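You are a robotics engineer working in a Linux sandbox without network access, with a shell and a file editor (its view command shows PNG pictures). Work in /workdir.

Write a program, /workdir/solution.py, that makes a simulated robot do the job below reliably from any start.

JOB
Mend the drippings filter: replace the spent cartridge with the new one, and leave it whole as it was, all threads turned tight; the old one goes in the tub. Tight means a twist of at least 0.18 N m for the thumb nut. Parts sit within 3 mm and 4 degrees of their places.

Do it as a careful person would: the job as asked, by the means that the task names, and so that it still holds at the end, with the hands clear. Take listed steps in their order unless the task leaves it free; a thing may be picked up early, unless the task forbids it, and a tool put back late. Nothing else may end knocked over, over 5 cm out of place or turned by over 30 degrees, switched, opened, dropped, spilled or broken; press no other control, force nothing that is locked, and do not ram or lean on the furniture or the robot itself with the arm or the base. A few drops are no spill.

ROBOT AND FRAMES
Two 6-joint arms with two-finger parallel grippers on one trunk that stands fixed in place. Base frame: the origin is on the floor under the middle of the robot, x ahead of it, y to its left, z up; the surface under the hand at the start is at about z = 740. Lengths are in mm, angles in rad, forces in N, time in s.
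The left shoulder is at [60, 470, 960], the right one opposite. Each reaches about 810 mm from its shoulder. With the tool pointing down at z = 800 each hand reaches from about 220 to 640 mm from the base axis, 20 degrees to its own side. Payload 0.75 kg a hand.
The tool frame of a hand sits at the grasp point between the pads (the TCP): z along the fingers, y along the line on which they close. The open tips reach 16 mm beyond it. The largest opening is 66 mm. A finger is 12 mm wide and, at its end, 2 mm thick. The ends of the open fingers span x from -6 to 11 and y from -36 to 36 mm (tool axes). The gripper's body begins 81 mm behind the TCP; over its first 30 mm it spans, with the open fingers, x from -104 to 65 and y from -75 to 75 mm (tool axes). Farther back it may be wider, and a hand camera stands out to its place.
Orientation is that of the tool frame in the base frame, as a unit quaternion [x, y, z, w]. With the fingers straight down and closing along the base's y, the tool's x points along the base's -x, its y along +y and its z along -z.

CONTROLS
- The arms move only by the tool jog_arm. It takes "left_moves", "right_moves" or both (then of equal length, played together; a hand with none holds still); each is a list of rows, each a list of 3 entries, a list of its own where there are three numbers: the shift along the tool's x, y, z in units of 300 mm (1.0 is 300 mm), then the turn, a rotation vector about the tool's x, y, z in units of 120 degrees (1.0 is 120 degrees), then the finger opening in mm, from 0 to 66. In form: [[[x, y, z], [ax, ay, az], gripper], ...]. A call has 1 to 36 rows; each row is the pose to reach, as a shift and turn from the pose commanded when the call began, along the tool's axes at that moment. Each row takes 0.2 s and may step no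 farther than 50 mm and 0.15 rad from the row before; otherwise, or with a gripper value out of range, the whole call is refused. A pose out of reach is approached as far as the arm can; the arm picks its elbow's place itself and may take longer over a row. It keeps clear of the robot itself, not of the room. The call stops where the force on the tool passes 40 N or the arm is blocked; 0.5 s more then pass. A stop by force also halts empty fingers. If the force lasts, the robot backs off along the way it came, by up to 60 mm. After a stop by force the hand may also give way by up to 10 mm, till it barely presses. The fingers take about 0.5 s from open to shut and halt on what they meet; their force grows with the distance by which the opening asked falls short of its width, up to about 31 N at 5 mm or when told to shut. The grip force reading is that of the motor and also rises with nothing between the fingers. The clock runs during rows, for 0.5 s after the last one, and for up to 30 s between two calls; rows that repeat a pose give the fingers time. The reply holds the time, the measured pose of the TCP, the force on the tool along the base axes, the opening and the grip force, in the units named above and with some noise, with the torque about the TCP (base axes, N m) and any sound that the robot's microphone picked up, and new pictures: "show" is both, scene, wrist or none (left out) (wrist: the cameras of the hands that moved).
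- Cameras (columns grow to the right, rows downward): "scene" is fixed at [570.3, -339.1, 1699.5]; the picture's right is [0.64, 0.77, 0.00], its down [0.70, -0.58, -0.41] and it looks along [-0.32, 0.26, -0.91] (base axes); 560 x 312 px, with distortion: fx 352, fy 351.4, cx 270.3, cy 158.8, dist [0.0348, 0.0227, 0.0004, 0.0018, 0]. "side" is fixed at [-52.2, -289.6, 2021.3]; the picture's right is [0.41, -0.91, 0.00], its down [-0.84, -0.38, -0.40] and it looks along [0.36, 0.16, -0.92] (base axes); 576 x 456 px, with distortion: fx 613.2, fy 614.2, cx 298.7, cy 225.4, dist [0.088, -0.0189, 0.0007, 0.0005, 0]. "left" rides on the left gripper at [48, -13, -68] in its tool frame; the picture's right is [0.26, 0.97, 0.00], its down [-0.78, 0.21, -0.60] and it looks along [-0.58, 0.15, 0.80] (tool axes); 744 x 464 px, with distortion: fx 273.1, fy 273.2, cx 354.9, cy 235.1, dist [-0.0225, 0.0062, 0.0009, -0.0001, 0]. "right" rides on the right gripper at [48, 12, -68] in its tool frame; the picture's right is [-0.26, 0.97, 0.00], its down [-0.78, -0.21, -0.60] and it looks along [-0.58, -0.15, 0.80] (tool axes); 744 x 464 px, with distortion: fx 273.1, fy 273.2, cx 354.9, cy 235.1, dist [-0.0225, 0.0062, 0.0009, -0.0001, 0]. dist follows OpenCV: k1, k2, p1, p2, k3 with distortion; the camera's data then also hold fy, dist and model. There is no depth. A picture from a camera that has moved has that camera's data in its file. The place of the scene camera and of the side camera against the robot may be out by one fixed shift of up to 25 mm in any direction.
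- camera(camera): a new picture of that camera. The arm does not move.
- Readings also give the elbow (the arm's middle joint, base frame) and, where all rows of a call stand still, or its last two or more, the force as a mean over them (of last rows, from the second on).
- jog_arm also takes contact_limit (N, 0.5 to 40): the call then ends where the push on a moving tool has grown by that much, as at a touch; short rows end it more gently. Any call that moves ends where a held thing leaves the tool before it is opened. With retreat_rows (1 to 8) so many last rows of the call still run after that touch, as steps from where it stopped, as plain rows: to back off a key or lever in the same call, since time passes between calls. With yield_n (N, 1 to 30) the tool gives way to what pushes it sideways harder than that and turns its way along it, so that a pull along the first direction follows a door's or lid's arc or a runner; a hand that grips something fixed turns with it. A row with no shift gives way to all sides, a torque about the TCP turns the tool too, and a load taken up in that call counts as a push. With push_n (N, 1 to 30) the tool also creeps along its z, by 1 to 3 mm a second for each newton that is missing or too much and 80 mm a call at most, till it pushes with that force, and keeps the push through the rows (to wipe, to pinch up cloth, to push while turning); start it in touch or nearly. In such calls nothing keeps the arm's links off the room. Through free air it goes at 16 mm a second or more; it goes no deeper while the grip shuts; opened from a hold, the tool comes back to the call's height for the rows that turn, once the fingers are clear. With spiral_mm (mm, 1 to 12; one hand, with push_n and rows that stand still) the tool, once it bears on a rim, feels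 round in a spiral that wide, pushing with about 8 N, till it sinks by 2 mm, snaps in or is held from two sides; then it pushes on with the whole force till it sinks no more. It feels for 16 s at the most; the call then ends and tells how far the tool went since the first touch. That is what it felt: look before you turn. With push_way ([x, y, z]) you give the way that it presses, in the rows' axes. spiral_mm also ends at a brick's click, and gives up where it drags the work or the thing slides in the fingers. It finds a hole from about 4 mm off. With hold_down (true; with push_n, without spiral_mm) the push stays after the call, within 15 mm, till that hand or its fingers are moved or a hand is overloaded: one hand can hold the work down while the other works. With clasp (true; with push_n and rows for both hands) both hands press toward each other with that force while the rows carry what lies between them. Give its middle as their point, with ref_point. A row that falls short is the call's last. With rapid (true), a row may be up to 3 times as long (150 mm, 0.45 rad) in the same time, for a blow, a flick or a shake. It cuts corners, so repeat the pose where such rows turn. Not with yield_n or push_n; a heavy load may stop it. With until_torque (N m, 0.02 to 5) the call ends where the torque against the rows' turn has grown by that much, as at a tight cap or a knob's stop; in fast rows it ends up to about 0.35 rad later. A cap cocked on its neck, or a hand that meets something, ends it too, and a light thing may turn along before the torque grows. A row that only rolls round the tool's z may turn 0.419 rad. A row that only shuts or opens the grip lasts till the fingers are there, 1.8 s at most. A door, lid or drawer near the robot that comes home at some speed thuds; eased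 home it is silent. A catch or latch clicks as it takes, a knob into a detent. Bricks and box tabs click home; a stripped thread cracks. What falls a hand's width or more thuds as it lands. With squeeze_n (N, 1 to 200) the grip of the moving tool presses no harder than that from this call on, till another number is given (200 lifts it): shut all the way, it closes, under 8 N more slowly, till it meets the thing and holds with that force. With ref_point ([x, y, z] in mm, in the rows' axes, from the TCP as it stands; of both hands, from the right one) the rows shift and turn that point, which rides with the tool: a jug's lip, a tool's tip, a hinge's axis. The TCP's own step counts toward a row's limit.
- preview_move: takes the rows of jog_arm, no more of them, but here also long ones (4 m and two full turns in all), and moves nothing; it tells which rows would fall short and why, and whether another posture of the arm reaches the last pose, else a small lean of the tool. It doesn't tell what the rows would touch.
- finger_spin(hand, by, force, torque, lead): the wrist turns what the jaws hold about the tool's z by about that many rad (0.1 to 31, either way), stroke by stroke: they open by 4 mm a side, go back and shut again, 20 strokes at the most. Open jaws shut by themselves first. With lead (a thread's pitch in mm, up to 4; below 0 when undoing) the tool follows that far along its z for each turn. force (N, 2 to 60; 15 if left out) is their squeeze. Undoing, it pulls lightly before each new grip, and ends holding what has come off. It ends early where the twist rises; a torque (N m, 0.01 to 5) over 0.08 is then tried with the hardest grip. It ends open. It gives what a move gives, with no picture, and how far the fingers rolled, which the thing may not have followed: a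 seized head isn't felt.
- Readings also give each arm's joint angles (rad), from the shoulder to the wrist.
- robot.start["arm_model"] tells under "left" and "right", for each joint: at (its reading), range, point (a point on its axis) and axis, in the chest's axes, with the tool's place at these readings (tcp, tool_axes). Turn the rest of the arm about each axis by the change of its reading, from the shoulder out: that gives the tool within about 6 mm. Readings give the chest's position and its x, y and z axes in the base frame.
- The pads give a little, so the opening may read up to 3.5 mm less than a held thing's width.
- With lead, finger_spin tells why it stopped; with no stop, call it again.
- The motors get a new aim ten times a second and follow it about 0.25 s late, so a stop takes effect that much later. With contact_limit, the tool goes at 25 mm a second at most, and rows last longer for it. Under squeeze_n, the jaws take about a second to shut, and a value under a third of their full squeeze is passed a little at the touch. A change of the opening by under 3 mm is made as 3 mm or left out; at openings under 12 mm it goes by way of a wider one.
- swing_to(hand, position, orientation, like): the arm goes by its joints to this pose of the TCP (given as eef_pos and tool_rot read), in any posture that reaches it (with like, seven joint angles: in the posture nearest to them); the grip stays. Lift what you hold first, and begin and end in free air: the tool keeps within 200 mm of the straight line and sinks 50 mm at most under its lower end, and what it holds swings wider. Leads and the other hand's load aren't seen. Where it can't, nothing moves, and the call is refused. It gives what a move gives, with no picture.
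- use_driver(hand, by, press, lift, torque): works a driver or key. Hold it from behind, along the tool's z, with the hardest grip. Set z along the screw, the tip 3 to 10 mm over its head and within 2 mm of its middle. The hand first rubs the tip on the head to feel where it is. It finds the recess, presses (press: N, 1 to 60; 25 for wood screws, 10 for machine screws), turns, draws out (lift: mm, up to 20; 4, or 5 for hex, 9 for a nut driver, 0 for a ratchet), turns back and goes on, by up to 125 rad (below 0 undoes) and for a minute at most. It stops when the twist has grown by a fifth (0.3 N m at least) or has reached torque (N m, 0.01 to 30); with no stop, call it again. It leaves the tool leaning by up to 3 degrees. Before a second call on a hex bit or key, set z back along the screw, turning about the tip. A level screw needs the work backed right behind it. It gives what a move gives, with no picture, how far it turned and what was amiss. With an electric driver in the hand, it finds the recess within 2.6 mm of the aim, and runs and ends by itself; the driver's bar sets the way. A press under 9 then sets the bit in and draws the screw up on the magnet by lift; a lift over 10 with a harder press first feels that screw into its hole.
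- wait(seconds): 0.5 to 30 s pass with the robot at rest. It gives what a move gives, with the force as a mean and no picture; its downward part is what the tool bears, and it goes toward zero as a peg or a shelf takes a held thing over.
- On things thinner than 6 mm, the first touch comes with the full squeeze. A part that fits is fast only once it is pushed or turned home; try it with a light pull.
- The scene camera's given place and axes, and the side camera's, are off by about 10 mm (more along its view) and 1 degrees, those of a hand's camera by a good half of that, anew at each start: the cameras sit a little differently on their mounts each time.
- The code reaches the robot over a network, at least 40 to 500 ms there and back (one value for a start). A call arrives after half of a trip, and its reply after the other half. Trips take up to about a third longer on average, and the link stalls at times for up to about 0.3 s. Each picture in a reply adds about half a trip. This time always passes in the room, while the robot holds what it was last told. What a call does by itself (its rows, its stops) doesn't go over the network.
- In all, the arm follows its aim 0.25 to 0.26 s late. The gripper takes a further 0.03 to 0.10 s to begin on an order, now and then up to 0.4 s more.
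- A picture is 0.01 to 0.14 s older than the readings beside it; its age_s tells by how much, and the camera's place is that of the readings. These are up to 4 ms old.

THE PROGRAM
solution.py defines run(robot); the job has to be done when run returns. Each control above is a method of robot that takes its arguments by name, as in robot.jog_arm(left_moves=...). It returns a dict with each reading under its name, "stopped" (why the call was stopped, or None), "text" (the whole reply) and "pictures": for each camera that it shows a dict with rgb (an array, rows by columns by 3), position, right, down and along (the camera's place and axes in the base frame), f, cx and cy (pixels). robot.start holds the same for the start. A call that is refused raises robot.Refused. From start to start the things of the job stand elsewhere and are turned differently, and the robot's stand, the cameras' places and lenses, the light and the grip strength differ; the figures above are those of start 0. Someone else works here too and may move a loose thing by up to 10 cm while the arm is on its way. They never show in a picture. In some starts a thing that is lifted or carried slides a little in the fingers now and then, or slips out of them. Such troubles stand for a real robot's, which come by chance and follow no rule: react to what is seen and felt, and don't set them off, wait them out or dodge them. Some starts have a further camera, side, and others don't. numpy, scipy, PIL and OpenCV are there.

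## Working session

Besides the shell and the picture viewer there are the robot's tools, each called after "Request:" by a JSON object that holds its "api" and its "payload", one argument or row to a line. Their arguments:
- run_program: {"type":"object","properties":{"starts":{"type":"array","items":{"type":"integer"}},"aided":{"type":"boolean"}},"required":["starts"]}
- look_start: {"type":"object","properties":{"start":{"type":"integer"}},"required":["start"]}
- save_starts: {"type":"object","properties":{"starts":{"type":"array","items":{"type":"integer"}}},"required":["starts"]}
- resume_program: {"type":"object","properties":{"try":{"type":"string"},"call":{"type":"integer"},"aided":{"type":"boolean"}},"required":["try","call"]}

Start 0 reads:
time_s: 0.0
left_eef_pos: [271.6, 102.4, 1073.3]
left_tool_rot: [0.0, 1.0, 0.004, -0.003]
left_wrist_force: [0.3, 0.5, -0.5]
left_ft_torque: [0.02, 0.0, -0.01]
left_finger_gap: 65.9
left_grasp_force: 0.0
left_joint angles: [1.049, 0.237, 0.0, 1.215, 0.0, 1.7, 1.049]
left_elbow: [124.2, 359.1, 1238.2]
right_eef_pos: [265.7, -116.9, 1073.2]
right_tool_rot: [-0.001, 1.0, -0.005, -0.003]
right_wrist_force: [0.5, 0.1, 0.0]
right_ft_torque: [-0.06, 0.05, -0.04]
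right_finger_gap: 65.9
right_grasp_force: 0.1
right_joint angles: [1.044, 0.18, 0.0, 1.297, 0.0, 1.677, 1.042]
right_elbow: [116.9, -372.9, 1244.9]
chest position: [0.1, 0.0, 960.1]
chest axes: [[1.0, 0.0004, 0.0], [-0.0004, 1.0, 0.0], [0.0, 0.0, 1.0]]
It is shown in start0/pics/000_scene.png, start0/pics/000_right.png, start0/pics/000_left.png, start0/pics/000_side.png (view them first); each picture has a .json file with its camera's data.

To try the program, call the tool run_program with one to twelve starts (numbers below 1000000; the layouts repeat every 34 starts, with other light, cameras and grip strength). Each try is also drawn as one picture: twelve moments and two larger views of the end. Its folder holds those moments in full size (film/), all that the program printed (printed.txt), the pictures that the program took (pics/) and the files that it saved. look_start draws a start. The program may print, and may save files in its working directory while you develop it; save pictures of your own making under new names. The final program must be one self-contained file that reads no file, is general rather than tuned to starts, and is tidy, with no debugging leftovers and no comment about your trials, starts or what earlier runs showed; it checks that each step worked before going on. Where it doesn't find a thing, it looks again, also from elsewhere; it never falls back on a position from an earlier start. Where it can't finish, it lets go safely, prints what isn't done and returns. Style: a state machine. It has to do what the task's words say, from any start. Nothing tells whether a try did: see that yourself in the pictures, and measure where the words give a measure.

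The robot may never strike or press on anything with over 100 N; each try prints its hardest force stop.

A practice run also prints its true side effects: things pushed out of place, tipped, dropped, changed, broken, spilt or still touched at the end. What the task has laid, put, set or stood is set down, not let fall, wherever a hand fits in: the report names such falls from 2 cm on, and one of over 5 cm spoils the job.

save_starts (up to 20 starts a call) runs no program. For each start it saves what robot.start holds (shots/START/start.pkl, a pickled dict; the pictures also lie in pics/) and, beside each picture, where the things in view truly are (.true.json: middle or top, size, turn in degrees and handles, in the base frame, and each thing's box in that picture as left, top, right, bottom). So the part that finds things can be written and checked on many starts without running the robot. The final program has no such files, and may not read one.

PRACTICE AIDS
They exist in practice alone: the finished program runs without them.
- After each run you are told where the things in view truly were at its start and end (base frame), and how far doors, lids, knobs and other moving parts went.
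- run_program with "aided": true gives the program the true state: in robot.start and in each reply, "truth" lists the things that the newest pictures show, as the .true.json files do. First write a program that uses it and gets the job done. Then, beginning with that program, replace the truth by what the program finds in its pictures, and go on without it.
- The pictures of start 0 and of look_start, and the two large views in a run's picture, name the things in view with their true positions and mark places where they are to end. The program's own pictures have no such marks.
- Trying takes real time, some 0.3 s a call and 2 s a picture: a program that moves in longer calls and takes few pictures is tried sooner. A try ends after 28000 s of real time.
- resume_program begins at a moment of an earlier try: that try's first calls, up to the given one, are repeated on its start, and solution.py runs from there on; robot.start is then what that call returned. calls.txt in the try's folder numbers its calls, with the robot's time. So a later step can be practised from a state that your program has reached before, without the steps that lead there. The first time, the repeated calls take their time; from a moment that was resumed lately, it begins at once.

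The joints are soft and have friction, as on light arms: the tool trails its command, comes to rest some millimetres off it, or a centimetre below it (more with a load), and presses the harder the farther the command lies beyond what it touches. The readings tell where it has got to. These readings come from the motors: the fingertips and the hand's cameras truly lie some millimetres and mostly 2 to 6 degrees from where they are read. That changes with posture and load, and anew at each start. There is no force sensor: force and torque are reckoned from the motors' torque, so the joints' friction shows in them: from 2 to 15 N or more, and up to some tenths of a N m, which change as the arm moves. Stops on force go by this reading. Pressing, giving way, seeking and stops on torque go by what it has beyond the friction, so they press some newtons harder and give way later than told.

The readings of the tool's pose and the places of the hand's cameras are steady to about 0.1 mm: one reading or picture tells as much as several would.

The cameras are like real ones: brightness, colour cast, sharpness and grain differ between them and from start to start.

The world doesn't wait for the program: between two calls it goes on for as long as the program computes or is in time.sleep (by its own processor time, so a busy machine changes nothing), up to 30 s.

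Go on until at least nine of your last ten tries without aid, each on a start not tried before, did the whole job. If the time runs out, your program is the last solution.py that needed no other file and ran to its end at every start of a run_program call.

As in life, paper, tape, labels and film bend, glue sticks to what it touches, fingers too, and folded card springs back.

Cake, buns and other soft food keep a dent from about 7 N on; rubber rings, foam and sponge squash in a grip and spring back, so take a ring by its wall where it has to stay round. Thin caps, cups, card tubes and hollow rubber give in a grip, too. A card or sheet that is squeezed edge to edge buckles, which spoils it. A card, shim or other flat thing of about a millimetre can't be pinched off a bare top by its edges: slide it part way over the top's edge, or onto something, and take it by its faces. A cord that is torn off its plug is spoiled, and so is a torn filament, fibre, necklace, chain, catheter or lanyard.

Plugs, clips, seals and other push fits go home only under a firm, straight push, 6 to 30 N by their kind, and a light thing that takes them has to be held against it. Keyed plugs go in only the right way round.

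```bash
cd /workdir; ls -laR . | head -50; for f in start0/pics/*.json; do echo $f; cat $f; echo; done; nproc; free -g; python3 -V
```

```text
.:
total 16
drwxr-xr-x  4 agent agent 4096 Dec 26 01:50 .
drwxr-xr-x 22 root  root  4096 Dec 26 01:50 ..
drwxr-xr-x  2 agent agent 4096 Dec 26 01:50 pics
drwxr-xr-x  3 agent agent 4096 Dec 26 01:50 start0

./pics:
total 8
drwxr-xr-x 2 agent agent 4096 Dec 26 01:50 .
drwxr-xr-x 4 agent agent 4096 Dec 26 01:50 ..

./start0:
total 12
drwxr-xr-x 3 agent agent 4096 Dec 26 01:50 .
drwxr-xr-x 4 agent agent 4096 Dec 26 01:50 ..
drwxr-xr-x 2 agent agent 4096 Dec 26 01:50 pics

./start0/pics:
total 1540
drwxr-xr-x 2 agent agent   4096 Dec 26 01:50 .
drwxr-xr-x 3 agent agent   4096 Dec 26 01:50 ..
-rw-r--r-- 1 agent agent    273 Jan  1  1970 000_left.json
-rw-r--r-- 1 agent agent 500898 Jan  1  1970 000_left.png
-rw-r--r-- 1 agent agent    277 Jan  1  1970 000_right.json
-rw-r--r-- 1 agent agent 484700 Jan  1  1970 000_right.png
-rw-r--r-- 1 agent agent    272 Jan  1  1970 000_scene.json
-rw-r--r-- 1 agent agent 246143 Jan  1  1970 000_scene.png
-rw-r--r-- 1 agent agent    274 Jan  1  1970 000_side.json
-rw-r--r-- 1 agent agent 311294 Jan  1  1970 000_side.png
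start0/pics/000_left.json
{"position": [225.4, 90.0, 1140.9], "right": [-0.2558, 0.9667, 0.0104], "down": [0.7792, 0.1999, 0.5941], "along": [0.5722, 0.1602, -0.8043], "f": 273.1, "cx": 354.9, "cy": 235.1, "fy": 273.2, "dist": [-0.0225, 0.0062, 0.0009, -0.0001, 0], "model": "radial", "age_s": 0.03}
start0/pics/000_right.json
{"position": [218.2, -103.9, 1141.1], "right": [0.2558, 0.9667, -0.0112], "down": [0.7794, -0.1994, 0.5939], "along": [0.5718, -0.1606, -0.8045], "f": 273.1, "cx": 354.9, "cy": 235.1, "fy": 273.2, "dist": [-0.0225, 0.0062, 0.0009, -0.0001, 0], "model": "radial", "age_s": 0.04}
start0/pics/000_scene.json
{"position": [570.3, -339.1, 1699.5], "right": [0.6389, 0.7693, 0.0], "down": [0.7006, -0.5819, -0.413], "along": [-0.3177, 0.2639, -0.9107], "f": 352.0, "cx": 270.3, "cy": 158.8, "fy": 351.4, "dist": [0.0348, 0.0227, 0.0004, 0.0018, 0], "model": "radial", "age_s": 0.023}
start0/pics/000_side.json
{"position": [-52.2, -289.6, 2021.3], "right": [0.4111, -0.9116, 0.0], "down": [-0.8364, -0.3772, -0.3977], "along": [0.3626, 0.1635, -0.9175], "f": 613.2, "cx": 298.7, "cy": 225.4, "fy": 614.2, "dist": [0.088, -0.0189, 0.0007, 0.0005, 0], "model": "radial", "age_s": 0.039}
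2
               total        used        free      shared  buff/cache   available
Mem:               3           0           3           0           0           3
Swap:              0           0           0
Python 3.13.15
```

View /workdir/start0/pics/000_scene.png

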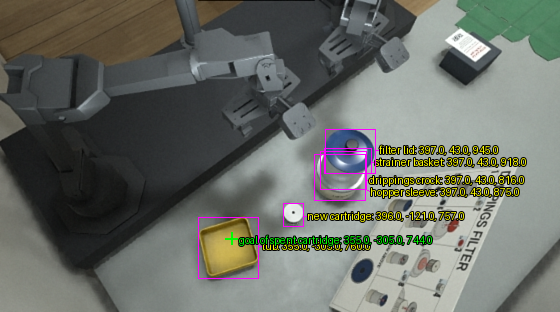

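View /workdir/start0/pics/000_right.png

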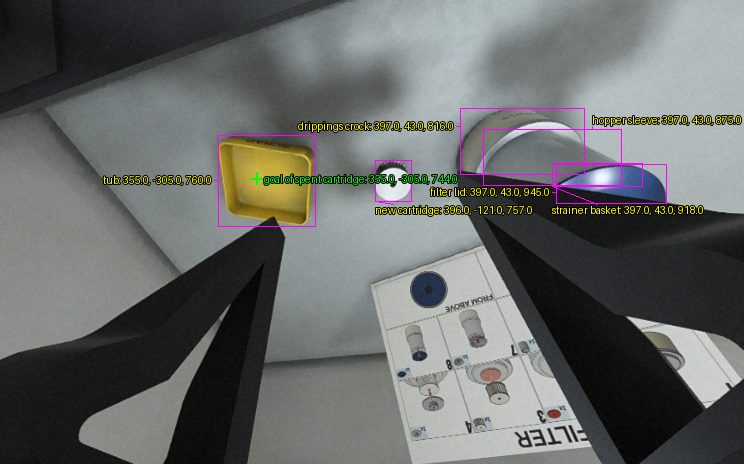

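View /workdir/start0/pics/000_left.png

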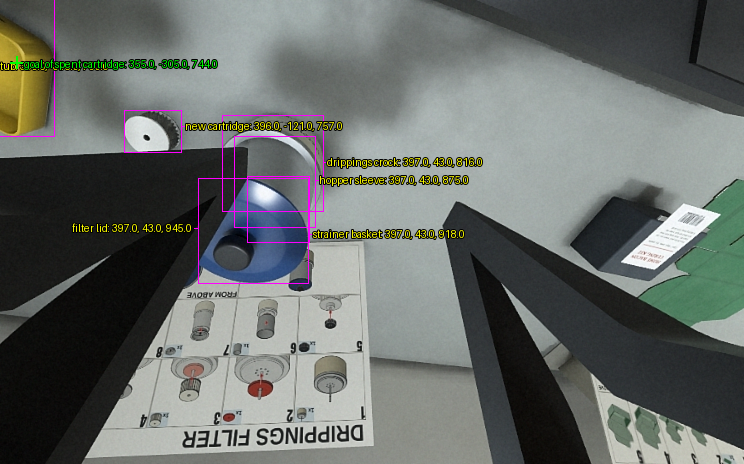

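View /workdir/start0/pics/000_side.png

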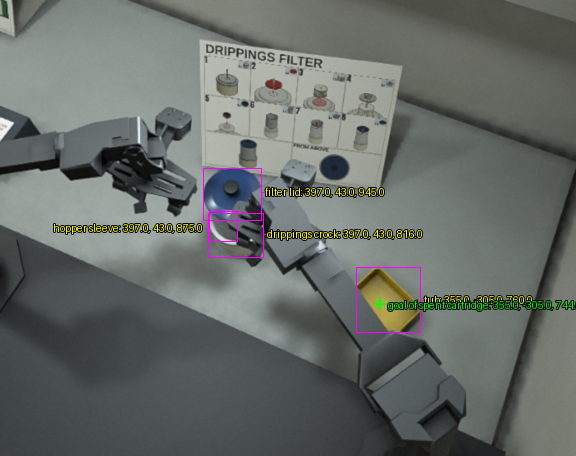

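Request:
{"api": "save_starts", "payload": {
  "starts": [0,1,2,3,4,5,6,7,8,9,10,11,12,13,14,15,16,17,18,19]
}}

```text
shots/0: start.pkl, pics/000_scene.true.json, pics/000_right.true.json, pics/000_left.true.json, pics/000_side.true.json
shots/1: start.pkl, pics/000_scene.true.json, pics/000_right.true.json, pics/000_left.true.json, pics/000_side.true.json
shots/2: start.pkl, pics/000_scene.true.json, pics/000_right.true.json, pics/000_left.true.json, pics/000_side.true.json
shots/3: start.pkl, pics/000_scene.true.json, pics/000_right.true.json, pics/000_left.true.json, pics/000_side.true.json
shots/4: start.pkl, pics/000_scene.true.json, pics/000_right.true.json, pics/000_left.true.json, pics/000_side.true.json
shots/5: start.pkl, pics/000_scene.true.json, pics/000_right.true.json, pics/000_left.true.json, pics/000_side.true.json
shots/6: start.pkl, pics/000_scene.true.json, pics/000_right.true.json, pics/000_left.true.json, pics/000_side.true.json
shots/7: start.pkl, pics/000_scene.true.json, pics/000_right.true.json, pics/000_left.true.json, pics/000_side.true.json
shots/8: start.pkl, pics/000_scene.true.json, pics/000_right.true.json, pics/000_left.true.json, pics/000_side.true.json
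shots/9: start.pkl, pics/000_scene.true.json, pics/000_right.true.json, pics/000_left.true.json, pics/000_side.true.json
shots/10: start.pkl, pics/000_scene.true.json, pics/000_right.true.json, pics/000_left.true.json, pics/000_side.true.json
shots/11: start.pkl, pics/000_scene.true.json, pics/000_right.true.json, pics/000_left.true.json, pics/000_side.true.json
shots/12: start.pkl, pics/000_scene.true.json, pics/000_right.true.json, pics/000_left.true.json, pics/000_side.true.json
shots/13: start.pkl, pics/000_scene.true.json, pics/000_right.true.json, pics/000_left.true.json, pics/000_side.true.json
shots/14: start.pkl, pics/000_scene.true.json, pics/000_right.true.json, pics/000_left.true.json, pics/000_side.true.json
shots/15: start.pkl, pics/000_scene.true.json, pics/000_right.true.json, pics/000_left.true.json, pics/000_side.true.json
shots/16: start.pkl, pics/000_scene.true.json, pics/000_right.true.json, pics/000_left.true.json, pics/000_side.true.json
shots/17: start.pkl, pics/000_scene.true.json, pics/000_right.true.json, pics/000_left.true.json, pics/000_side.true.json
shots/18: start.pkl, pics/000_scene.true.json, pics/000_right.true.json, pics/000_left.true.json, pics/000_side.true.json
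shots/19: start.pkl, pics/000_scene.true.json, pics/000_right.true.json, pics/000_left.true.json, pics/000_side.true.json
```

Request:
{"api": "save_starts", "payload": {
  "starts": [20,21,22,23,24,25,26,27,28,29,30,31,32,33]
}}

```text
shots/20: start.pkl, pics/000_scene.true.json, pics/000_right.true.json, pics/000_left.true.json, pics/000_side.true.json
shots/21: start.pkl, pics/000_scene.true.json, pics/000_right.true.json, pics/000_left.true.json, pics/000_side.true.json
shots/22: start.pkl, pics/000_scene.true.json, pics/000_right.true.json, pics/000_left.true.json, pics/000_side.true.json
shots/23: start.pkl, pics/000_scene.true.json, pics/000_right.true.json, pics/000_left.true.json, pics/000_side.true.json
shots/24: start.pkl, pics/000_scene.true.json, pics/000_right.true.json, pics/000_left.true.json, pics/000_side.true.json
shots/25: start.pkl, pics/000_scene.true.json, pics/000_right.true.json, pics/000_left.true.json, pics/000_side.true.json
shots/26: start.pkl, pics/000_scene.true.json, pics/000_right.true.json, pics/000_left.true.json, pics/000_side.true.json
shots/27: start.pkl, pics/000_scene.true.json, pics/000_right.true.json, pics/000_left.true.json, pics/000_side.true.json
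shots/28: start.pkl, pics/000_scene.true.json, pics/000_right.true.json, pics/000_left.true.json, pics/000_side.true.json
shots/29: start.pkl, pics/000_scene.true.json, pics/000_right.true.json, pics/000_left.true.json, pics/000_side.true.json
shots/30: start.pkl, pics/000_scene.true.json, pics/000_right.true.json, pics/000_left.true.json, pics/000_side.true.json
shots/31: start.pkl, pics/000_scene.true.json, pics/000_right.true.json, pics/000_left.true.json, pics/000_side.true.json
shots/32: start.pkl, pics/000_scene.true.json, pics/000_right.true.json, pics/000_left.true.json, pics/000_side.true.json
shots/33: start.pkl, pics/000_scene.true.json, pics/000_right.true.json, pics/000_left.true.json, pics/000_side.true.json
```

```bash
cd /workdir; ls shots/0 shots/0/pics; cat shots/0/pics/000_scene.true.json; echo; python3 -c "
import pickle
s=pickle.load(open('shots/0/start.pkl','rb'))
for k,v in s.items():
    if k=='pictures':
        for c,p in v.items(): print(c,{a:(b.shape if a=='rgb' else b) for a,b in p.items()})
    else: print(k,':',v)
"; pip list 2>/dev/null
```

```text
shots/0:
pics
start.pkl

shots/0/pics:
000_left.json
000_left.png
000_left.true.json
000_right.json
000_right.png
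000_right.true.json
000_scene.json
000_scene.png
000_scene.true.json
000_side.json
000_side.png
000_side.true.json
{"time_s": 0.0, "things": [{"name": "drippings crock", "centre": [397.0, 43.0, 816.0], "size": [127.0, 127.0, 152.0], "yaw": -112.0, "tilt": 0, "foot_top_z": [740.0, 892.0], "box": [314, 154, 365, 200]}, {"name": "new cartridge", "centre": [396.0, -121.0, 757.0], "size": [53.0, 51.0, 34.0], "yaw": -10.0, "tilt": 0, "foot_top_z": [740.0, 774.0], "box": [283, 203, 303, 226]}, {"name": "hopper sleeve", "centre": [397.0, 43.0, 875.0], "size": [109.0, 109.0, 110.0], "yaw": -112.0, "tilt": 0, "foot_top_z": [820.0, 930.0], "box": [320, 151, 366, 189]}, {"name": "strainer basket", "centre": [397.0, 43.0, 918.0], "size": [117.0, 117.0, 28.0], "yaw": -112.0, "tilt": 0, "foot_top_z": [904.0, 933.0], "box": [324, 148, 371, 173]}, {"name": "filter lid", "centre": [397.0, 43.0, 945.0], "size": [116.0, 116.0, 39.0], "yaw": -112.0, "tilt": 0, "foot_top_z": [925.0, 965.0], "box": [325, 129, 375, 173]}, {"name": "scrap", "top": [355.0, -305.0, 744.0], "size": [124.0, 114.0], "yaw": -113.0}, {"name": "tub", "centre": [355.0, -305.0, 760.0], "size": [130.0, 120.0, 40.0], "yaw": -113.0, "tilt": 0, "foot_top_z": [740.0, 780.0], "box": [198, 217, 258, 278]}]}
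stopped : None
text : time_s: 0.0
left_eef_pos: [271.6, 102.4, 1073.3]
left_tool_rot: [0.0, 1.0, 0.004, -0.003]
left_wrist_force: [0.3, 0.5, -0.5]
left_ft_torque: [0.02, 0.0, -0.01]
left_finger_gap: 65.9
left_grasp_force: 0.0
left_joint angles: [1.049, 0.237, 0.0, 1.215, 0.0, 1.7, 1.049]
left_elbow: [124.2, 359.1, 1238.2]
right_eef_pos: [265.7, -116.9, 1073.2]
right_tool_rot: [-0.001, 1.0, -0.005, -0.003]
right_wrist_force: [0.5, 0.1, 0.0]
right_ft_torque: [-0.06, 0.05, -0.04]
right_finger_gap: 65.9
right_grasp_force: 0.1
right_joint angles: [1.044, 0.18, 0.0, 1.297, 0.0, 1.677, 1.042]
right_elbow: [116.9, -372.9, 1244.9]
chest position: [0.1, 0.0, 960.1]
chest axes: [[1.0, 0.0004, 0.0], [-0.0004, 1.0, 0.0], [0.0, 0.0, 1.0]]
time_s : 0.0
left_eef_pos : [271.6, 102.4, 1073.3]
left_tool_rot : [0.0, 1.0, 0.004, -0.003]
left_wrist_force : [0.3, 0.5, -0.5]
left_ft_torque : [0.02, 0.0, -0.01]
left_finger_gap : 65.9
left_grasp_force : 0.0
left_joint angles : [1.049, 0.237, 0.0, 1.215, 0.0, 1.7, 1.049]
left_elbow : [124.2, 359.1, 1238.2]
right_eef_pos : [265.7, -116.9, 1073.2]
right_tool_rot : [-0.001, 1.0, -0.005, -0.003]
right_wrist_force : [0.5, 0.1, 0.0]
right_ft_torque : [-0.06, 0.05, -0.04]
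right_finger_gap : 65.9
right_grasp_force : 0.1
right_joint angles : [1.044, 0.18, 0.0, 1.297, 0.0, 1.677, 1.042]
right_elbow : [116.9, -372.9, 1244.9]
chest position : [0.1, 0.0, 960.1]
chest axes : [[1.0, 0.0004, 0.0], [-0.0004, 1.0, 0.0], [0.0, 0.0, 1.0]]
scene {'position': array([ 570.3, -339.1, 1699.5]), 'right': array([0.6389, 0.7693, 0.    ]), 'down': array([ 0.7006, -0.5819, -0.413 ]), 'along': array([-0.3177,  0.2639, -0.9107]), 'f': 352.0, 'cx': 270.3, 'cy': 158.8, 'fy': 351.4, 'dist': array([0.0348, 0.0227, 0.0004, 0.0018, 0.    ]), 'model': 'radial', 'age_s': 0.023, 'rgb': (312, 560, 3)}
right {'position': array([ 218.2, -103.9, 1141.1]), 'right': array([ 0.2558,  0.9667, -0.0112]), 'down': array([ 0.7794, -0.1994,  0.5939]), 'along': array([ 0.5718, -0.1606, -0.8045]), 'f': 273.1, 'cx': 354.9, 'cy': 235.1, 'fy': 273.2, 'dist': array([-0.0225,  0.0062,  0.0009, -0.0001,  0.    ]), 'model': 'radial', 'age_s': 0.04, 'rgb': (464, 744, 3)}
left {'position': array([ 225.4,   90. , 1140.9]), 'right': array([-0.2558,  0.9667,  0.0104]), 'down': array([0.7792, 0.1999, 0.5941]), 'along': array([ 0.5722,  0.1602, -0.8043]), 'f': 273.1, 'cx': 354.9, 'cy': 235.1, 'fy': 273.2, 'dist': array([-0.0225,  0.0062,  0.0009, -0.0001,  0.    ]), 'model': 'radial', 'age_s': 0.03, 'rgb': (464, 744, 3)}
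side {'position': array([ -52.2, -289.6, 2021.3]), 'right': array([ 0.4111, -0.9116,  0.    ]), 'down': array([-0.8364, -0.3772, -0.3977]), 'along': array([ 0.3626,  0.1635, -0.9175]), 'f': 613.2, 'cx': 298.7, 'cy': 225.4, 'fy': 614.2, 'dist': array([ 0.088 , -0.0189,  0.0007,  0.0005,  0.    ]), 'model': 'radial', 'age_s': 0.039, 'rgb': (456, 576, 3)}
arm_model : {'left': {'at': [1.04859, 0.23736, 0.0, 1.21527, 0.0, 1.6996, 1.04807], 'range': [[-3.05433, 3.05433], [-1.81514, 1.22173], [0.0, 0.0], [0.03491, 3.10669], [-3.05433, 3.05433], [-1.8326, 2.19911], [-3.05433, 3.05433]], 'point': [[60.0, 470.0, -48.0], [60.0, 470.0, 0.0], [60.0, 470.0, 0.0], [124.1, 358.7, 277.6], [223.1, 186.5, 301.1], [272.6, 100.5, 312.9], [272.1, 101.4, 208.2]], 'axis': [[0.0, 0.0, -1.0], [0.8668, 0.4987, 0.0], [0.0, 0.0, 0.0], [0.8668, 0.4987, 0.0], [-0.4952, 0.8607, -0.1179], [0.8668, 0.4987, -0.0001], [0.0054, -0.0093, 0.9999]], 'slides': [False, False, False, False, False, False, False], 'tcp': [271.6, 102.3, 113.2], 'tool_axes': [[-1.0, -0.0002, 0.0046], [-0.0002, 1.0, 0.0093], [-0.0046, 0.0093, -0.9999]]}, 'right': {'at': [1.04371, 0.17925, 0.0, 1.29661, 0.0, 1.67691, 1.04214], 'range': [[-3.05433, 3.05433], [-1.81514, 1.22173], [0.0, 0.0], [0.03491, 3.10669], [-3.05433, 3.05433], [-1.8326, 2.19911], [-3.05433, 3.05433]], 'point': [[60.0, -470.0, -48.1], [60.0, -470.0, 0.0], [60.0, -470.0, 0.0], [116.4, -373.1, 284.6], [216.5, -201.1, 303.5], [266.6, -115.0, 313.0], [266.1, -116.0, 208.3]], 'axis': [[0.0, 0.0, 1.0], [-0.8642, 0.5031, 0.0], [0.0, 0.0, 0.0], [-0.8642, 0.5031, 0.0], [0.5008, 0.8603, 0.0948], [-0.8642, 0.5031, -0.0001], [-0.0055, -0.0096, -0.9999]], 'slides': [False, False, False, False, False, False, False], 'tcp': [265.6, -117.0, 113.3], 'tool_axes': [[-1.0, -0.0006, 0.0047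], [-0.0007, 1.0, -0.0096], [-0.0047, -0.0096, -0.9999]]}}
```

```bash
cd /workdir; python3 -c "
import json,glob,pickle
for s in range(34):
    d={}
    for f in glob.glob(f'shots/{s}/pics/*.true.json'):
        for t in json.load(open(f))['things']: d[t['name']]=t
    st=pickle.load(open(f'shots/{s}/start.pkl','rb'))
    print(s, [k for k in st if k in('scene','side','left','right')], st['left_eef_pos'], st['right_eef_pos'], st['scene']['position'], st['scene']['rgb'].shape, st['left']['rgb'].shape, st['left']['f'])
    for n,t in d.items(): print('     ',n,t.get('centre',t.get('top')),t['size'],t['yaw'],t.get('foot_top_z'))
"; python3 -c "import cv2,scipy,numpy;print(cv2.__version__,scipy.__version__,numpy.__version__)"; python3 -c "import matplotlib; print(matplotlib.__version__)"; python3 -c "import mujoco"; python3 -c "import torch"; which gcc
```

```text
4.12.0 1.16.1 2.3.5Traceback (most recent call last):
  File "<string>", line 8, in <module>
    print(s, [k for k in st if k in('scene','side','left','right')], st['left_eef_pos'], st['right_eef_pos'], st['scene']['position'], st['scene']['rgb'].shape, st['left']['rgb'].shape, st['left']['f'])
                                                                                                              ~~^^^^^^^^^
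KeyError: 'scene'
Traceback (most recent call last):
  File "<string>", line 1, in <module>
    import matplotlib; print(matplotlib.__version__)
    ^^^^^^^^^^^^^^^^^
ModuleNotFoundError: No module named 'matplotlib'
Traceback (most recent call last):
  File "<string>", line 1, in <module>
    import torch
ModuleNotFoundError: No module named 'torch'
which: no gcc in (/usr/local/sbin:/usr/local/bin:/usr/sbin:/usr/bin:/sbin:/bin)
```

```bash
cd /workdir; python3 -c "
import json,glob,pickle
for s in range(34):
    d={}
    for f in glob.glob(f'shots/{s}/pics/*.true.json'):
        for t in json.load(open(f))['things']: d[t['name']]=t
    st=pickle.load(open(f'shots/{s}/start.pkl','rb'))
    P=st['pictures']
    print(s, list(P), st['left_eef_pos'], st['right_eef_pos'], P['scene']['position'], P['scene']['rgb'].shape, P['left']['rgb'].shape, P['left']['f'])
    print('     ', ' | '.join(f\"{n.split()[-1]} {t.get('centre',t.get('top'))} {t['size']} {t['yaw']}\" for n,t in sorted(d.items()) if n!='scrap').replace('.0',''))
"
```

```text
0 ['scene', 'right', 'left', 'side'] [271.6, 102.4, 1073.3] [265.7, -116.9, 1073.2] [ 570.3 -339.1 1699.5] (312, 560, 3) (464, 744, 3) 273.1
      crock [397, 43, 816] [127, 127, 152] -112 | lid [397, 43, 945] [116, 116, 39] -112 | sleeve [397, 43, 875] [109, 109, 110] -112 | cartridge [396, -121, 757] [53, 51, 34] -10 | basket [397, 43, 918] [117, 117, 28] -112 | tub [355, -305, 760] [130, 120, 40] -113
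1 ['scene', 'right', 'left', 'side'] [319.5, 726.0, 1063.2] [263.9, -120.2, 1074.1] [ 446.1 1070.5 1493.2] (312, 560, 3) (464, 744, 3) 273.1Traceback (most recent call last):
  File "<string>", line 10, in <module>
    print('     ', ' | '.join(f"{n.split()[-1]} {t.get('centre',t.get('top'))} {t['size']} {t['yaw']}" for n,t in sorted(d.items()) if n!='scrap').replace('.0',''))
                   ~~~~~~~~~~^^^^^^^^^^^^^^^^^^^^^^^^^^^^^^^^^^^^^^^^^^^^^^^^^^^^^^^^^^^^^^^^^^^^^^^^^^^^^^^^^^^^^^^^^^^^^^^^^^^^^^^^^^^^^^^^^^^^^
  File "<string>", line 10, in <genexpr>
    print('     ', ' | '.join(f"{n.split()[-1]} {t.get('centre',t.get('top'))} {t['size']} {t['yaw']}" for n,t in sorted(d.items()) if n!='scrap').replace('.0',''))
                                                                                ~^^^^^^^^
KeyError: 'size'
```

```bash
cd /workdir; python3 -c "
import json,glob,pickle
for s in range(34):
    d={}
    for f in glob.glob(f'shots/{s}/pics/*.true.json'):
        for t in json.load(open(f))['things']: d[t['name']]=t
    st=pickle.load(open(f'shots/{s}/start.pkl','rb'))
    P=st['pictures']
    print(s, 'side' in P, st['left_eef_pos'], st['right_eef_pos'], P['scene']['position'])
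    print('     ', ' | '.join(f\"{n.split()[-1]} {t.get('centre',t.get('top'))} {t.get('size')} {t.get('yaw')}\" for n,t in sorted(d.items()) if n!='scrap').replace('.0','').replace(', ',','))
"
```

```text
0 True [271.6, 102.4, 1073.3] [265.7, -116.9, 1073.2] [ 570.3 -339.1 1699.5]
      crock [397,43,816] [127,127,152] -112 | lid [397,43,945] [116,116,39] -112 | sleeve [397,43,875] [109,109,110] -112 | cartridge [396,-121,757] [53,51,34] -10 | basket [397,43,918] [117,117,28] -112 | tub [355,-305,760] [130,120,40] -113
1 True [319.5, 726.0, 1063.2] [263.9, -120.2, 1074.1] [ 446.1 1070.5 1493.2]
      crock [489,89,816] [127,127,152] -152 | lid [489,89,945] [116,116,39] -152 | box [354,970,741] [216,133,3] -90 | wall [255,970,741] None None | ear [452,835,741] None None | ear [256,835,741] None None | wall [354,758,741] None None | wing [552,849,741] None None | wall [354,829,741] None None | top [354,793,741] None None | sleeve [489,89,875] [109,109,110] -152 | label [397,600,815] [76,114,0] -90 | feeder [423,600,777] [120,118,75] -90 | cartridge [317,-32,757] [53,51,34] -129 | basket [489,89,918] [117,117,28] -152
2 True [268.5, 109.9, 1119.9] [311.0, -169.4, 1073.7] [ 726.2  182.1 1573.1]
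      crock [357,52,816] [127,127,152] -141 | leaflet [603,-66,873] [420,193,265] -87 | lid [357,52,945] [116,116,39] -141 | sleeve [357,52,875] [109,109,110] -141 | cartridge [338,-135,757] [53,51,34] -139 | basket [357,52,918] [117,117,28] -141 | tub [383,-277,760] [130,120,40] -102
3 True [349.4, 691.1, 1062.5] [297.7, -191.6, 1128.5] [-200.   779.2 2055.4]
      crock [412,47,816] [127,127,152] -82 | lid [412,47,945] [116,116,39] -82 | ear [401,885,741] None None | ear [206,885,741] None None | wall [304,808,741] None None | wing [501,899,741] None None | wall [304,879,741] None None | top [304,843,741] None None | sleeve [412,47,875] [109,109,110] -82 | label [347,650,815] [76,114,0] -90 | feeder [373,650,777] [120,118,75] -90 | cartridge [379,-171,757] [53,51,34] -40 | basket [412,47,918] [117,117,28] -82 | tub [358,-333,760] [130,120,40] -125
4 True [285.6, 51.8, 1071.3] [350.0, -229.3, 1074.0] [-393.2  642.9 1553.2]
      crock [300,-41,816] [127,127,152] -119 | lid [300,-41,945] [116,116,39] -119 | sleeve [300,-41,875] [109,109,110] -119 | cartridge [480,60,757] [53,51,34] 137 | basket [300,-41,918] [117,117,28] -119 | tub [353,-284,760] [130,120,40] -82
5 True [280.2, 76.2, 1093.9] [357.0, -218.1, 1073.6] [-277.5  564.9 2254.5]
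      crock [305,-70,816] [127,127,152] -81 | lid [305,-70,945] [116,116,39] -81 | sleeve [305,-70,875] [109,109,110] -81 | cartridge [498,73,757] [53,51,34] 81 | basket [305,-70,918] [117,117,28] -81 | tub [398,-280,760] [130,120,40] -114
6 True [267.6, 112.7, 1073.0] [267.8, -111.4, 1072.9] [ 327.   619.6 1538. ]
      crock [431,64,816] [127,127,152] -51 | lid [431,64,945] [116,116,39] -51 | sleeve [431,64,875] [109,109,110] -51 | cartridge [378,-136,757] [53,51,34] 132 | basket [431,64,918] [117,117,28] -51
7 True [307.3, 176.7, 1073.1] [276.8, -86.0, 1072.3] [-126.2   15.3 1451.1]
      crock [385,102,816] [127,127,152] -77 | lid [385,102,945] [116,116,39] -77 | sleeve [385,102,875] [109,109,110] -77 | cartridge [499,-94,757] [53,51,34] -65 | basket [385,102,918] [117,117,28] -77 | tub [340,-158,760] [130,120,40] 133
8 True [281.7, 71.3, 1105.1] [264.1, -120.4, 1072.6] [ 173.2  774.  1726.3]
      crock [360,-16,816] [127,127,152] -89 | lid [360,-16,945] [116,116,39] -89 | sleeve [360,-16,875] [109,109,110] -89 | cartridge [485,145,757] [53,51,34] -167 | basket [360,-16,918] [117,117,28] -89 | tub [403,-223,760] [130,120,40] -19
9 True [285.1, 756.7, 1061.5] [280.1, -77.5, 1097.0] [-104.9  963.9 1983.8]
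      crock [444,151,816] [127,127,152] -44 | lid [444,151,945] [116,116,39] -44 | box [354,1020,741] [216,133,3] -90 | wall [255,1020,741] None None | ear [451,885,741] None None | ear [256,885,741] None None | wall [354,808,741] None None | wall [354,879,741] None None | top [354,843,741] None None | sleeve [444,151,875] [109,109,110] -44 | label [397,650,815] [76,114,0] -90 | feeder [423,650,777] [120,118,75] -90 | cartridge [473,-40,757] [53,51,34] -134 | basket [444,151,918] [117,117,28] -44 | tub [517,-208,760] [130,120,40] -5
10 True [309.7, 172.9, 1073.1] [283.0, -65.1, 1072.1] [ -29.6  226.4 1630.1]
      crock [419,157,816] [127,127,152] -45 | lid [419,157,945] [116,116,39] -45 | sleeve [419,157,875] [109,109,110] -45 | cartridge [425,-111,757] [53,51,34] 65 | basket [419,157,918] [117,117,28] -45 | tub [351,-293,760] [130,120,40] -88
11 True [276.8, 87.6, 1109.2] [307.4, -175.4, 1073.4] [ 215.6  543.4 1451.4]
      crock [348,30,816] [127,127,152] -90 | lid [348,30,945] [116,116,39] -90 | sleeve [348,30,875] [109,109,110] -90 | cartridge [544,-7,757] [53,51,34] 154 | basket [348,30,918] [117,117,28] -90 | tub [358,-203,760] [130,120,40] -77
12 True [260.5, 128.8, 1117.4] [281.4, -69.0, 1072.4] [ 586.9  602.  1489. ]
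      crock [398,119,816] [127,127,152] -155 | lid [398,119,945] [116,116,39] -155 | sleeve [398,119,875] [109,109,110] -155 | cartridge [421,-105,757] [53,51,34] 80 | basket [398,119,918] [117,117,28] -155 | tub [280,-168,760] [130,120,40] -103
13 True [270.2, 106.6, 1096.4] [307.7, -176.1, 1073.6] [ 676.3 -428.8 2078.7]
      crock [333,49,816] [127,127,152] -33 | lid [333,49,945] [116,116,39] -33 | sleeve [333,49,875] [109,109,110] -33 | cartridge [537,-94,757] [53,51,34] -175 | basket [333,49,918] [117,117,28] -33 | tub [341,-332,760] [130,120,40] -107
14 True [267.0, 113.7, 1073.0] [270.1, -104.3, 1073.4] [-114.3  -15.5 1461.7]
      crock [321,68,816] [127,127,152] -145 | leaflet [591,65,873] [420,193,265] -108 | lid [321,68,945] [116,116,39] -145 | sleeve [321,68,875] [109,109,110] -145 | cartridge [318,-110,757] [53,51,34] -74 | basket [321,68,918] [117,117,28] -145 | tub [396,-332,760] [130,120,40] -71
15 True [269.4, 107.1, 1073.6] [266.6, -114.6, 1074.3] [ 555.2  398.9 1512.4]
      crock [359,52,816] [127,127,152] -127 | lid [359,52,945] [116,116,39] -127 | sleeve [359,52,875] [109,109,110] -127 | cartridge [470,-90,757] [53,51,34] 41 | basket [359,52,918] [117,117,28] -127 | tub [333,-238,760] [130,120,40] -113
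16 True [262.8, 122.4, 1107.2] [277.7, -83.1, 1072.7] [  77.5 -211.6 1735.7]
      crock [314,123,816] [127,127,152] -58 | lid [314,123,945] [116,116,39] -58 | sleeve [314,123,875] [109,109,110] -58 | cartridge [316,-87,757] [53,51,34] 113 | basket [314,123,918] [117,117,28] -58 | tub [446,-333,760] [130,120,40] -86
17 True [279.8, 77.6, 1072.7] [304.6, -180.6, 1105.1] [-123.1  -18.3 1454.1]
      crock [298,26,816] [127,127,152] -27 | lid [298,26,945] [116,116,39] -27 | sleeve [298,26,875] [109,109,110] -27 | cartridge [451,-169,757] [53,51,34] 138 | basket [298,26,918] [117,117,28] -27 | tub [398,-367,760] [130,120,40] -96
18 True [310.4, 171.0, 1074.1] [273.9, -95.2, 1073.1] [ 542.3 -316.8 1717.2]
      crock [372,113,816] [127,127,152] -30 | leaflet [645,38,873] [420,193,265] -98 | lid [372,113,945] [116,116,39] -30 | sleeve [372,113,875] [109,109,110] -30 | cartridge [426,-86,757] [53,51,34] 110 | basket [372,113,918] [117,117,28] -30 | tub [367,-248,760] [130,120,40] -79
19 True [281.9, 67.2, 1072.9] [284.5, -211.1, 1122.0] [ 623.   810.  1649.9]
      crock [329,-36,816] [127,127,152] -107 | lid [329,-36,945] [116,116,39] -107 | sleeve [329,-36,875] [109,109,110] -107 | cartridge [433,-167,757] [53,51,34] 129 | basket [329,-36,918] [117,117,28] -107 | tub [467,-306,760] [130,120,40] -106
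20 True [272.2, 100.2, 1073.2] [275.9, -88.6, 1072.8] [-133.1  -37.7 1451.7]
      crock [327,57,816] [127,127,152] -67 | lid [327,57,945] [116,116,39] -67 | sleeve [327,57,875] [109,109,110] -67 | cartridge [474,4,757] [53,51,34] -163 | basket [327,57,918] [117,117,28] -67 | tub [351,-240,760] [130,120,40] -98
21 True [270.8, 105.0, 1095.4] [260.7, -126.9, 1095.6] [ 424.8  814.  1910.9]
      crock [446,56,816] [127,127,152] -54 | lid [446,56,945] [116,116,39] -54 | sleeve [446,56,875] [109,109,110] -54 | cartridge [518,-92,757] [53,51,34] -120 | basket [446,56,918] [117,117,28] -54
22 True [351.3, 228.0, 1073.3] [284.7, -56.6, 1072.7] [ 778.8  955.9 1605.6]
      crock [448,128,816] [127,127,152] -100 | lid [448,128,945] [116,116,39] -100 | sleeve [448,128,875] [109,109,110] -100 | cartridge [551,-18,757] [53,51,34] 78 | basket [448,128,918] [117,117,28] -100 | tub [388,-220,760] [130,120,40] -56
23 True [279.3, 79.3, 1072.3] [354.3, -223.0, 1074.1] [ -19.3  941.2 1575.1]
      crock [318,49,816] [127,127,152] -136 | lid [318,49,945] [116,116,39] -136 | sleeve [318,49,875] [109,109,110] -136 | cartridge [345,-167,757] [53,51,34] 113 | basket [318,49,918] [117,117,28] -136 | tub [520,-243,760] [130,120,40] -97
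24 True [286.5, 48.3, 1100.2] [301.6, -290.6, 1182.3] [-198.5  445.  1893.8]
      crock [301,-71,816] [127,127,152] -93 | lid [301,-71,945] [116,116,39] -93 | sleeve [301,-71,875] [109,109,110] -93 | cartridge [501,-53,757] [53,51,34] 148 | basket [301,-71,918] [117,117,28] -93 | tub [370,-333,760] [130,120,40] -114
25 True [307.5, 176.2, 1073.8] [279.6, -77.9, 1071.8] [ 648.4 -469.8 1562.5]
      crock [367,87,816] [127,127,152] -103 | leaflet [650,-56,873] [420,193,265] -99 | lid [367,87,945] [116,116,39] -103 | sleeve [367,87,875] [109,109,110] -103 | cartridge [445,-73,757] [53,51,34] 103 | basket [367,87,918] [117,117,28] -103 | tub [334,-251,760] [130,120,40] -13
26 True [275.8, 91.7, 1072.9] [356.3, -219.4, 1073.8] [ 185.   597.8 1415.7]
      crock [455,-54,816] [127,127,152] -81 | lid [455,-54,945] [116,116,39] -81 | sleeve [455,-54,875] [109,109,110] -81 | cartridge [356,136,757] [53,51,34] -125 | basket [455,-54,918] [117,117,28] -81 | tub [258,-275,760] [130,120,40] -91
27 True [277.9, 83.4, 1072.7] [352.6, -225.0, 1073.9] [ 150.3 -361.1 1724.5]
      crock [363,21,816] [127,127,152] -124 | leaflet [662,-83,873] [420,193,265] -90 | lid [363,21,945] [116,116,39] -124 | sleeve [363,21,875] [109,109,110] -124 | cartridge [306,-126,757] [53,51,34] -174 | basket [363,21,918] [117,117,28] -124 | tub [401,-314,760] [130,120,40] -73
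28 True [309.9, 171.7, 1072.9] [275.2, -91.9, 1072.9] [ 664.3  813.8 1689.8]
      crock [388,56,816] [127,127,152] -106 | lid [388,56,945] [116,116,39] -106 | sleeve [388,56,875] [109,109,110] -106 | cartridge [549,-69,757] [53,51,34] -145 | basket [388,56,918] [117,117,28] -106 | tub [385,-154,760] [130,120,40] -174
29 True [269.8, 107.7, 1073.3] [310.1, -170.2, 1073.3] [  19.  -270.8 1780.4]
      crock [410,28,816] [127,127,152] -160 | lid [410,28,945] [116,116,39] -160 | sleeve [410,28,875] [109,109,110] -160 | cartridge [240,-30,757] [53,51,34] 137 | basket [410,28,918] [117,117,28] -160 | tub [523,-302,760] [130,120,40] -86
30 True [270.5, 105.6, 1073.1] [269.6, -106.4, 1073.2] [ 680.5  821.3 1827.9]
      crock [458,64,816] [127,127,152] -51 | lid [458,64,945] [116,116,39] -51 | sleeve [458,64,875] [109,109,110] -51 | cartridge [576,-84,757] [53,51,34] 103 | basket [458,64,918] [117,117,28] -51 | tub [425,-321,760] [130,120,40] -117
31 True [261.4, 125.7, 1073.2] [267.2, -113.4, 1073.0] [ 112.   603.5 1914.7]
      crock [421,59,816] [127,127,152] -65 | lid [421,59,945] [116,116,39] -65 | sleeve [421,59,875] [109,109,110] -65 | cartridge [555,13,757] [53,51,34] 22 | basket [421,59,918] [117,117,28] -65 | tub [451,-244,760] [130,120,40] -68
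32 True [347.9, 693.0, 1062.2] [347.5, -232.9, 1074.0] [-110.3  -18.4 1466.4]
      crock [432,55,816] [127,127,152] -114 | lid [432,55,945] [116,116,39] -114 | box [354,970,741] [216,133,3] -90 | ear [452,835,741] None None | ear [256,835,741] None None | wall [354,758,741] None None | wing [552,849,741] None None | wall [354,829,741] None None | top [354,793,741] None None | sleeve [432,55,875] [109,109,110] -114 | label [397,600,815] [76,114,0] -90 | feeder [423,600,777] [120,118,75] -90 | cartridge [459,-177,757] [53,51,34] -158 | basket [432,55,918] [117,117,28] -114 | tub [318,-360,760] [130,120,40] -122
33 True [365.5, 669.2, 1061.9] [314.6, -163.3, 1101.6] [ 120.2 1026.5 1950.8]
      crock [414,9,816] [127,127,152] -90 | lid [414,9,945] [116,116,39] -90 | wall [403,970,741] None None | ear [402,835,741] None None | ear [206,835,741] None None | wall [304,758,741] None None | wing [502,849,741] None None | wall [304,829,741] None None | top [304,793,741] None None | sleeve [414,9,875] [109,109,110] -90 | label [347,600,815] [76,114,0] -90 | feeder [373,600,777] [120,118,75] -90 | cartridge [487,-218,757] [53,51,34] -110 | basket [414,9,918] [117,117,28] -90 | tub [397,-335,760] [130,120,40] -93
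```

```bash
cd /workdir; mkdir -p tmp; cat > mont.py <<'E'
import sys, cv2, numpy as np
def mont(imgs, cols, out, w=None, labels=None):
    ims=[]
    for i,im in enumerate(imgs):
        if isinstance(im,str): im=cv2.imread(im)
        if w: im=cv2.resize(im,(w,int(im.shape[0]*w/im.shape[1])),interpolation=cv2.INTER_AREA if w<im.shape[1] else cv2.INTER_CUBIC)
        im=im.copy()
        if labels: cv2.putText(im,str(labels[i]),(4,16),0,0.55,(0,255,255),2)
        ims.append(im)
    H=max(i.shape[0] for i in ims); W=max(i.shape[1] for i in ims)
    rows=(len(ims)+cols-1)//cols
    M=np.zeros((rows*H,cols*W,3),np.uint8)
    for i,im in enumerate(ims):
        M[i//cols*H:i//cols*H+im.shape[0], i%cols*W:i%cols*W+im.shape[1]]=im
    cv2.imwrite(out,M)
if __name__=='__main__':
    import os
    out,cols,w=sys.argv[1],int(sys.argv[2]),int(sys.argv[3])
    mont(sys.argv[4:],cols,out,w or None,[os.path.basename(f)[:-4] for f in sys.argv[4:]])
E
python3 -c "
from mont import *
mont([f'shots/{s}/pics/000_scene.png' for s in range(1,13)],3,'tmp/a.png',560,list(range(1,13)))
"
```

```text
(no output)
```

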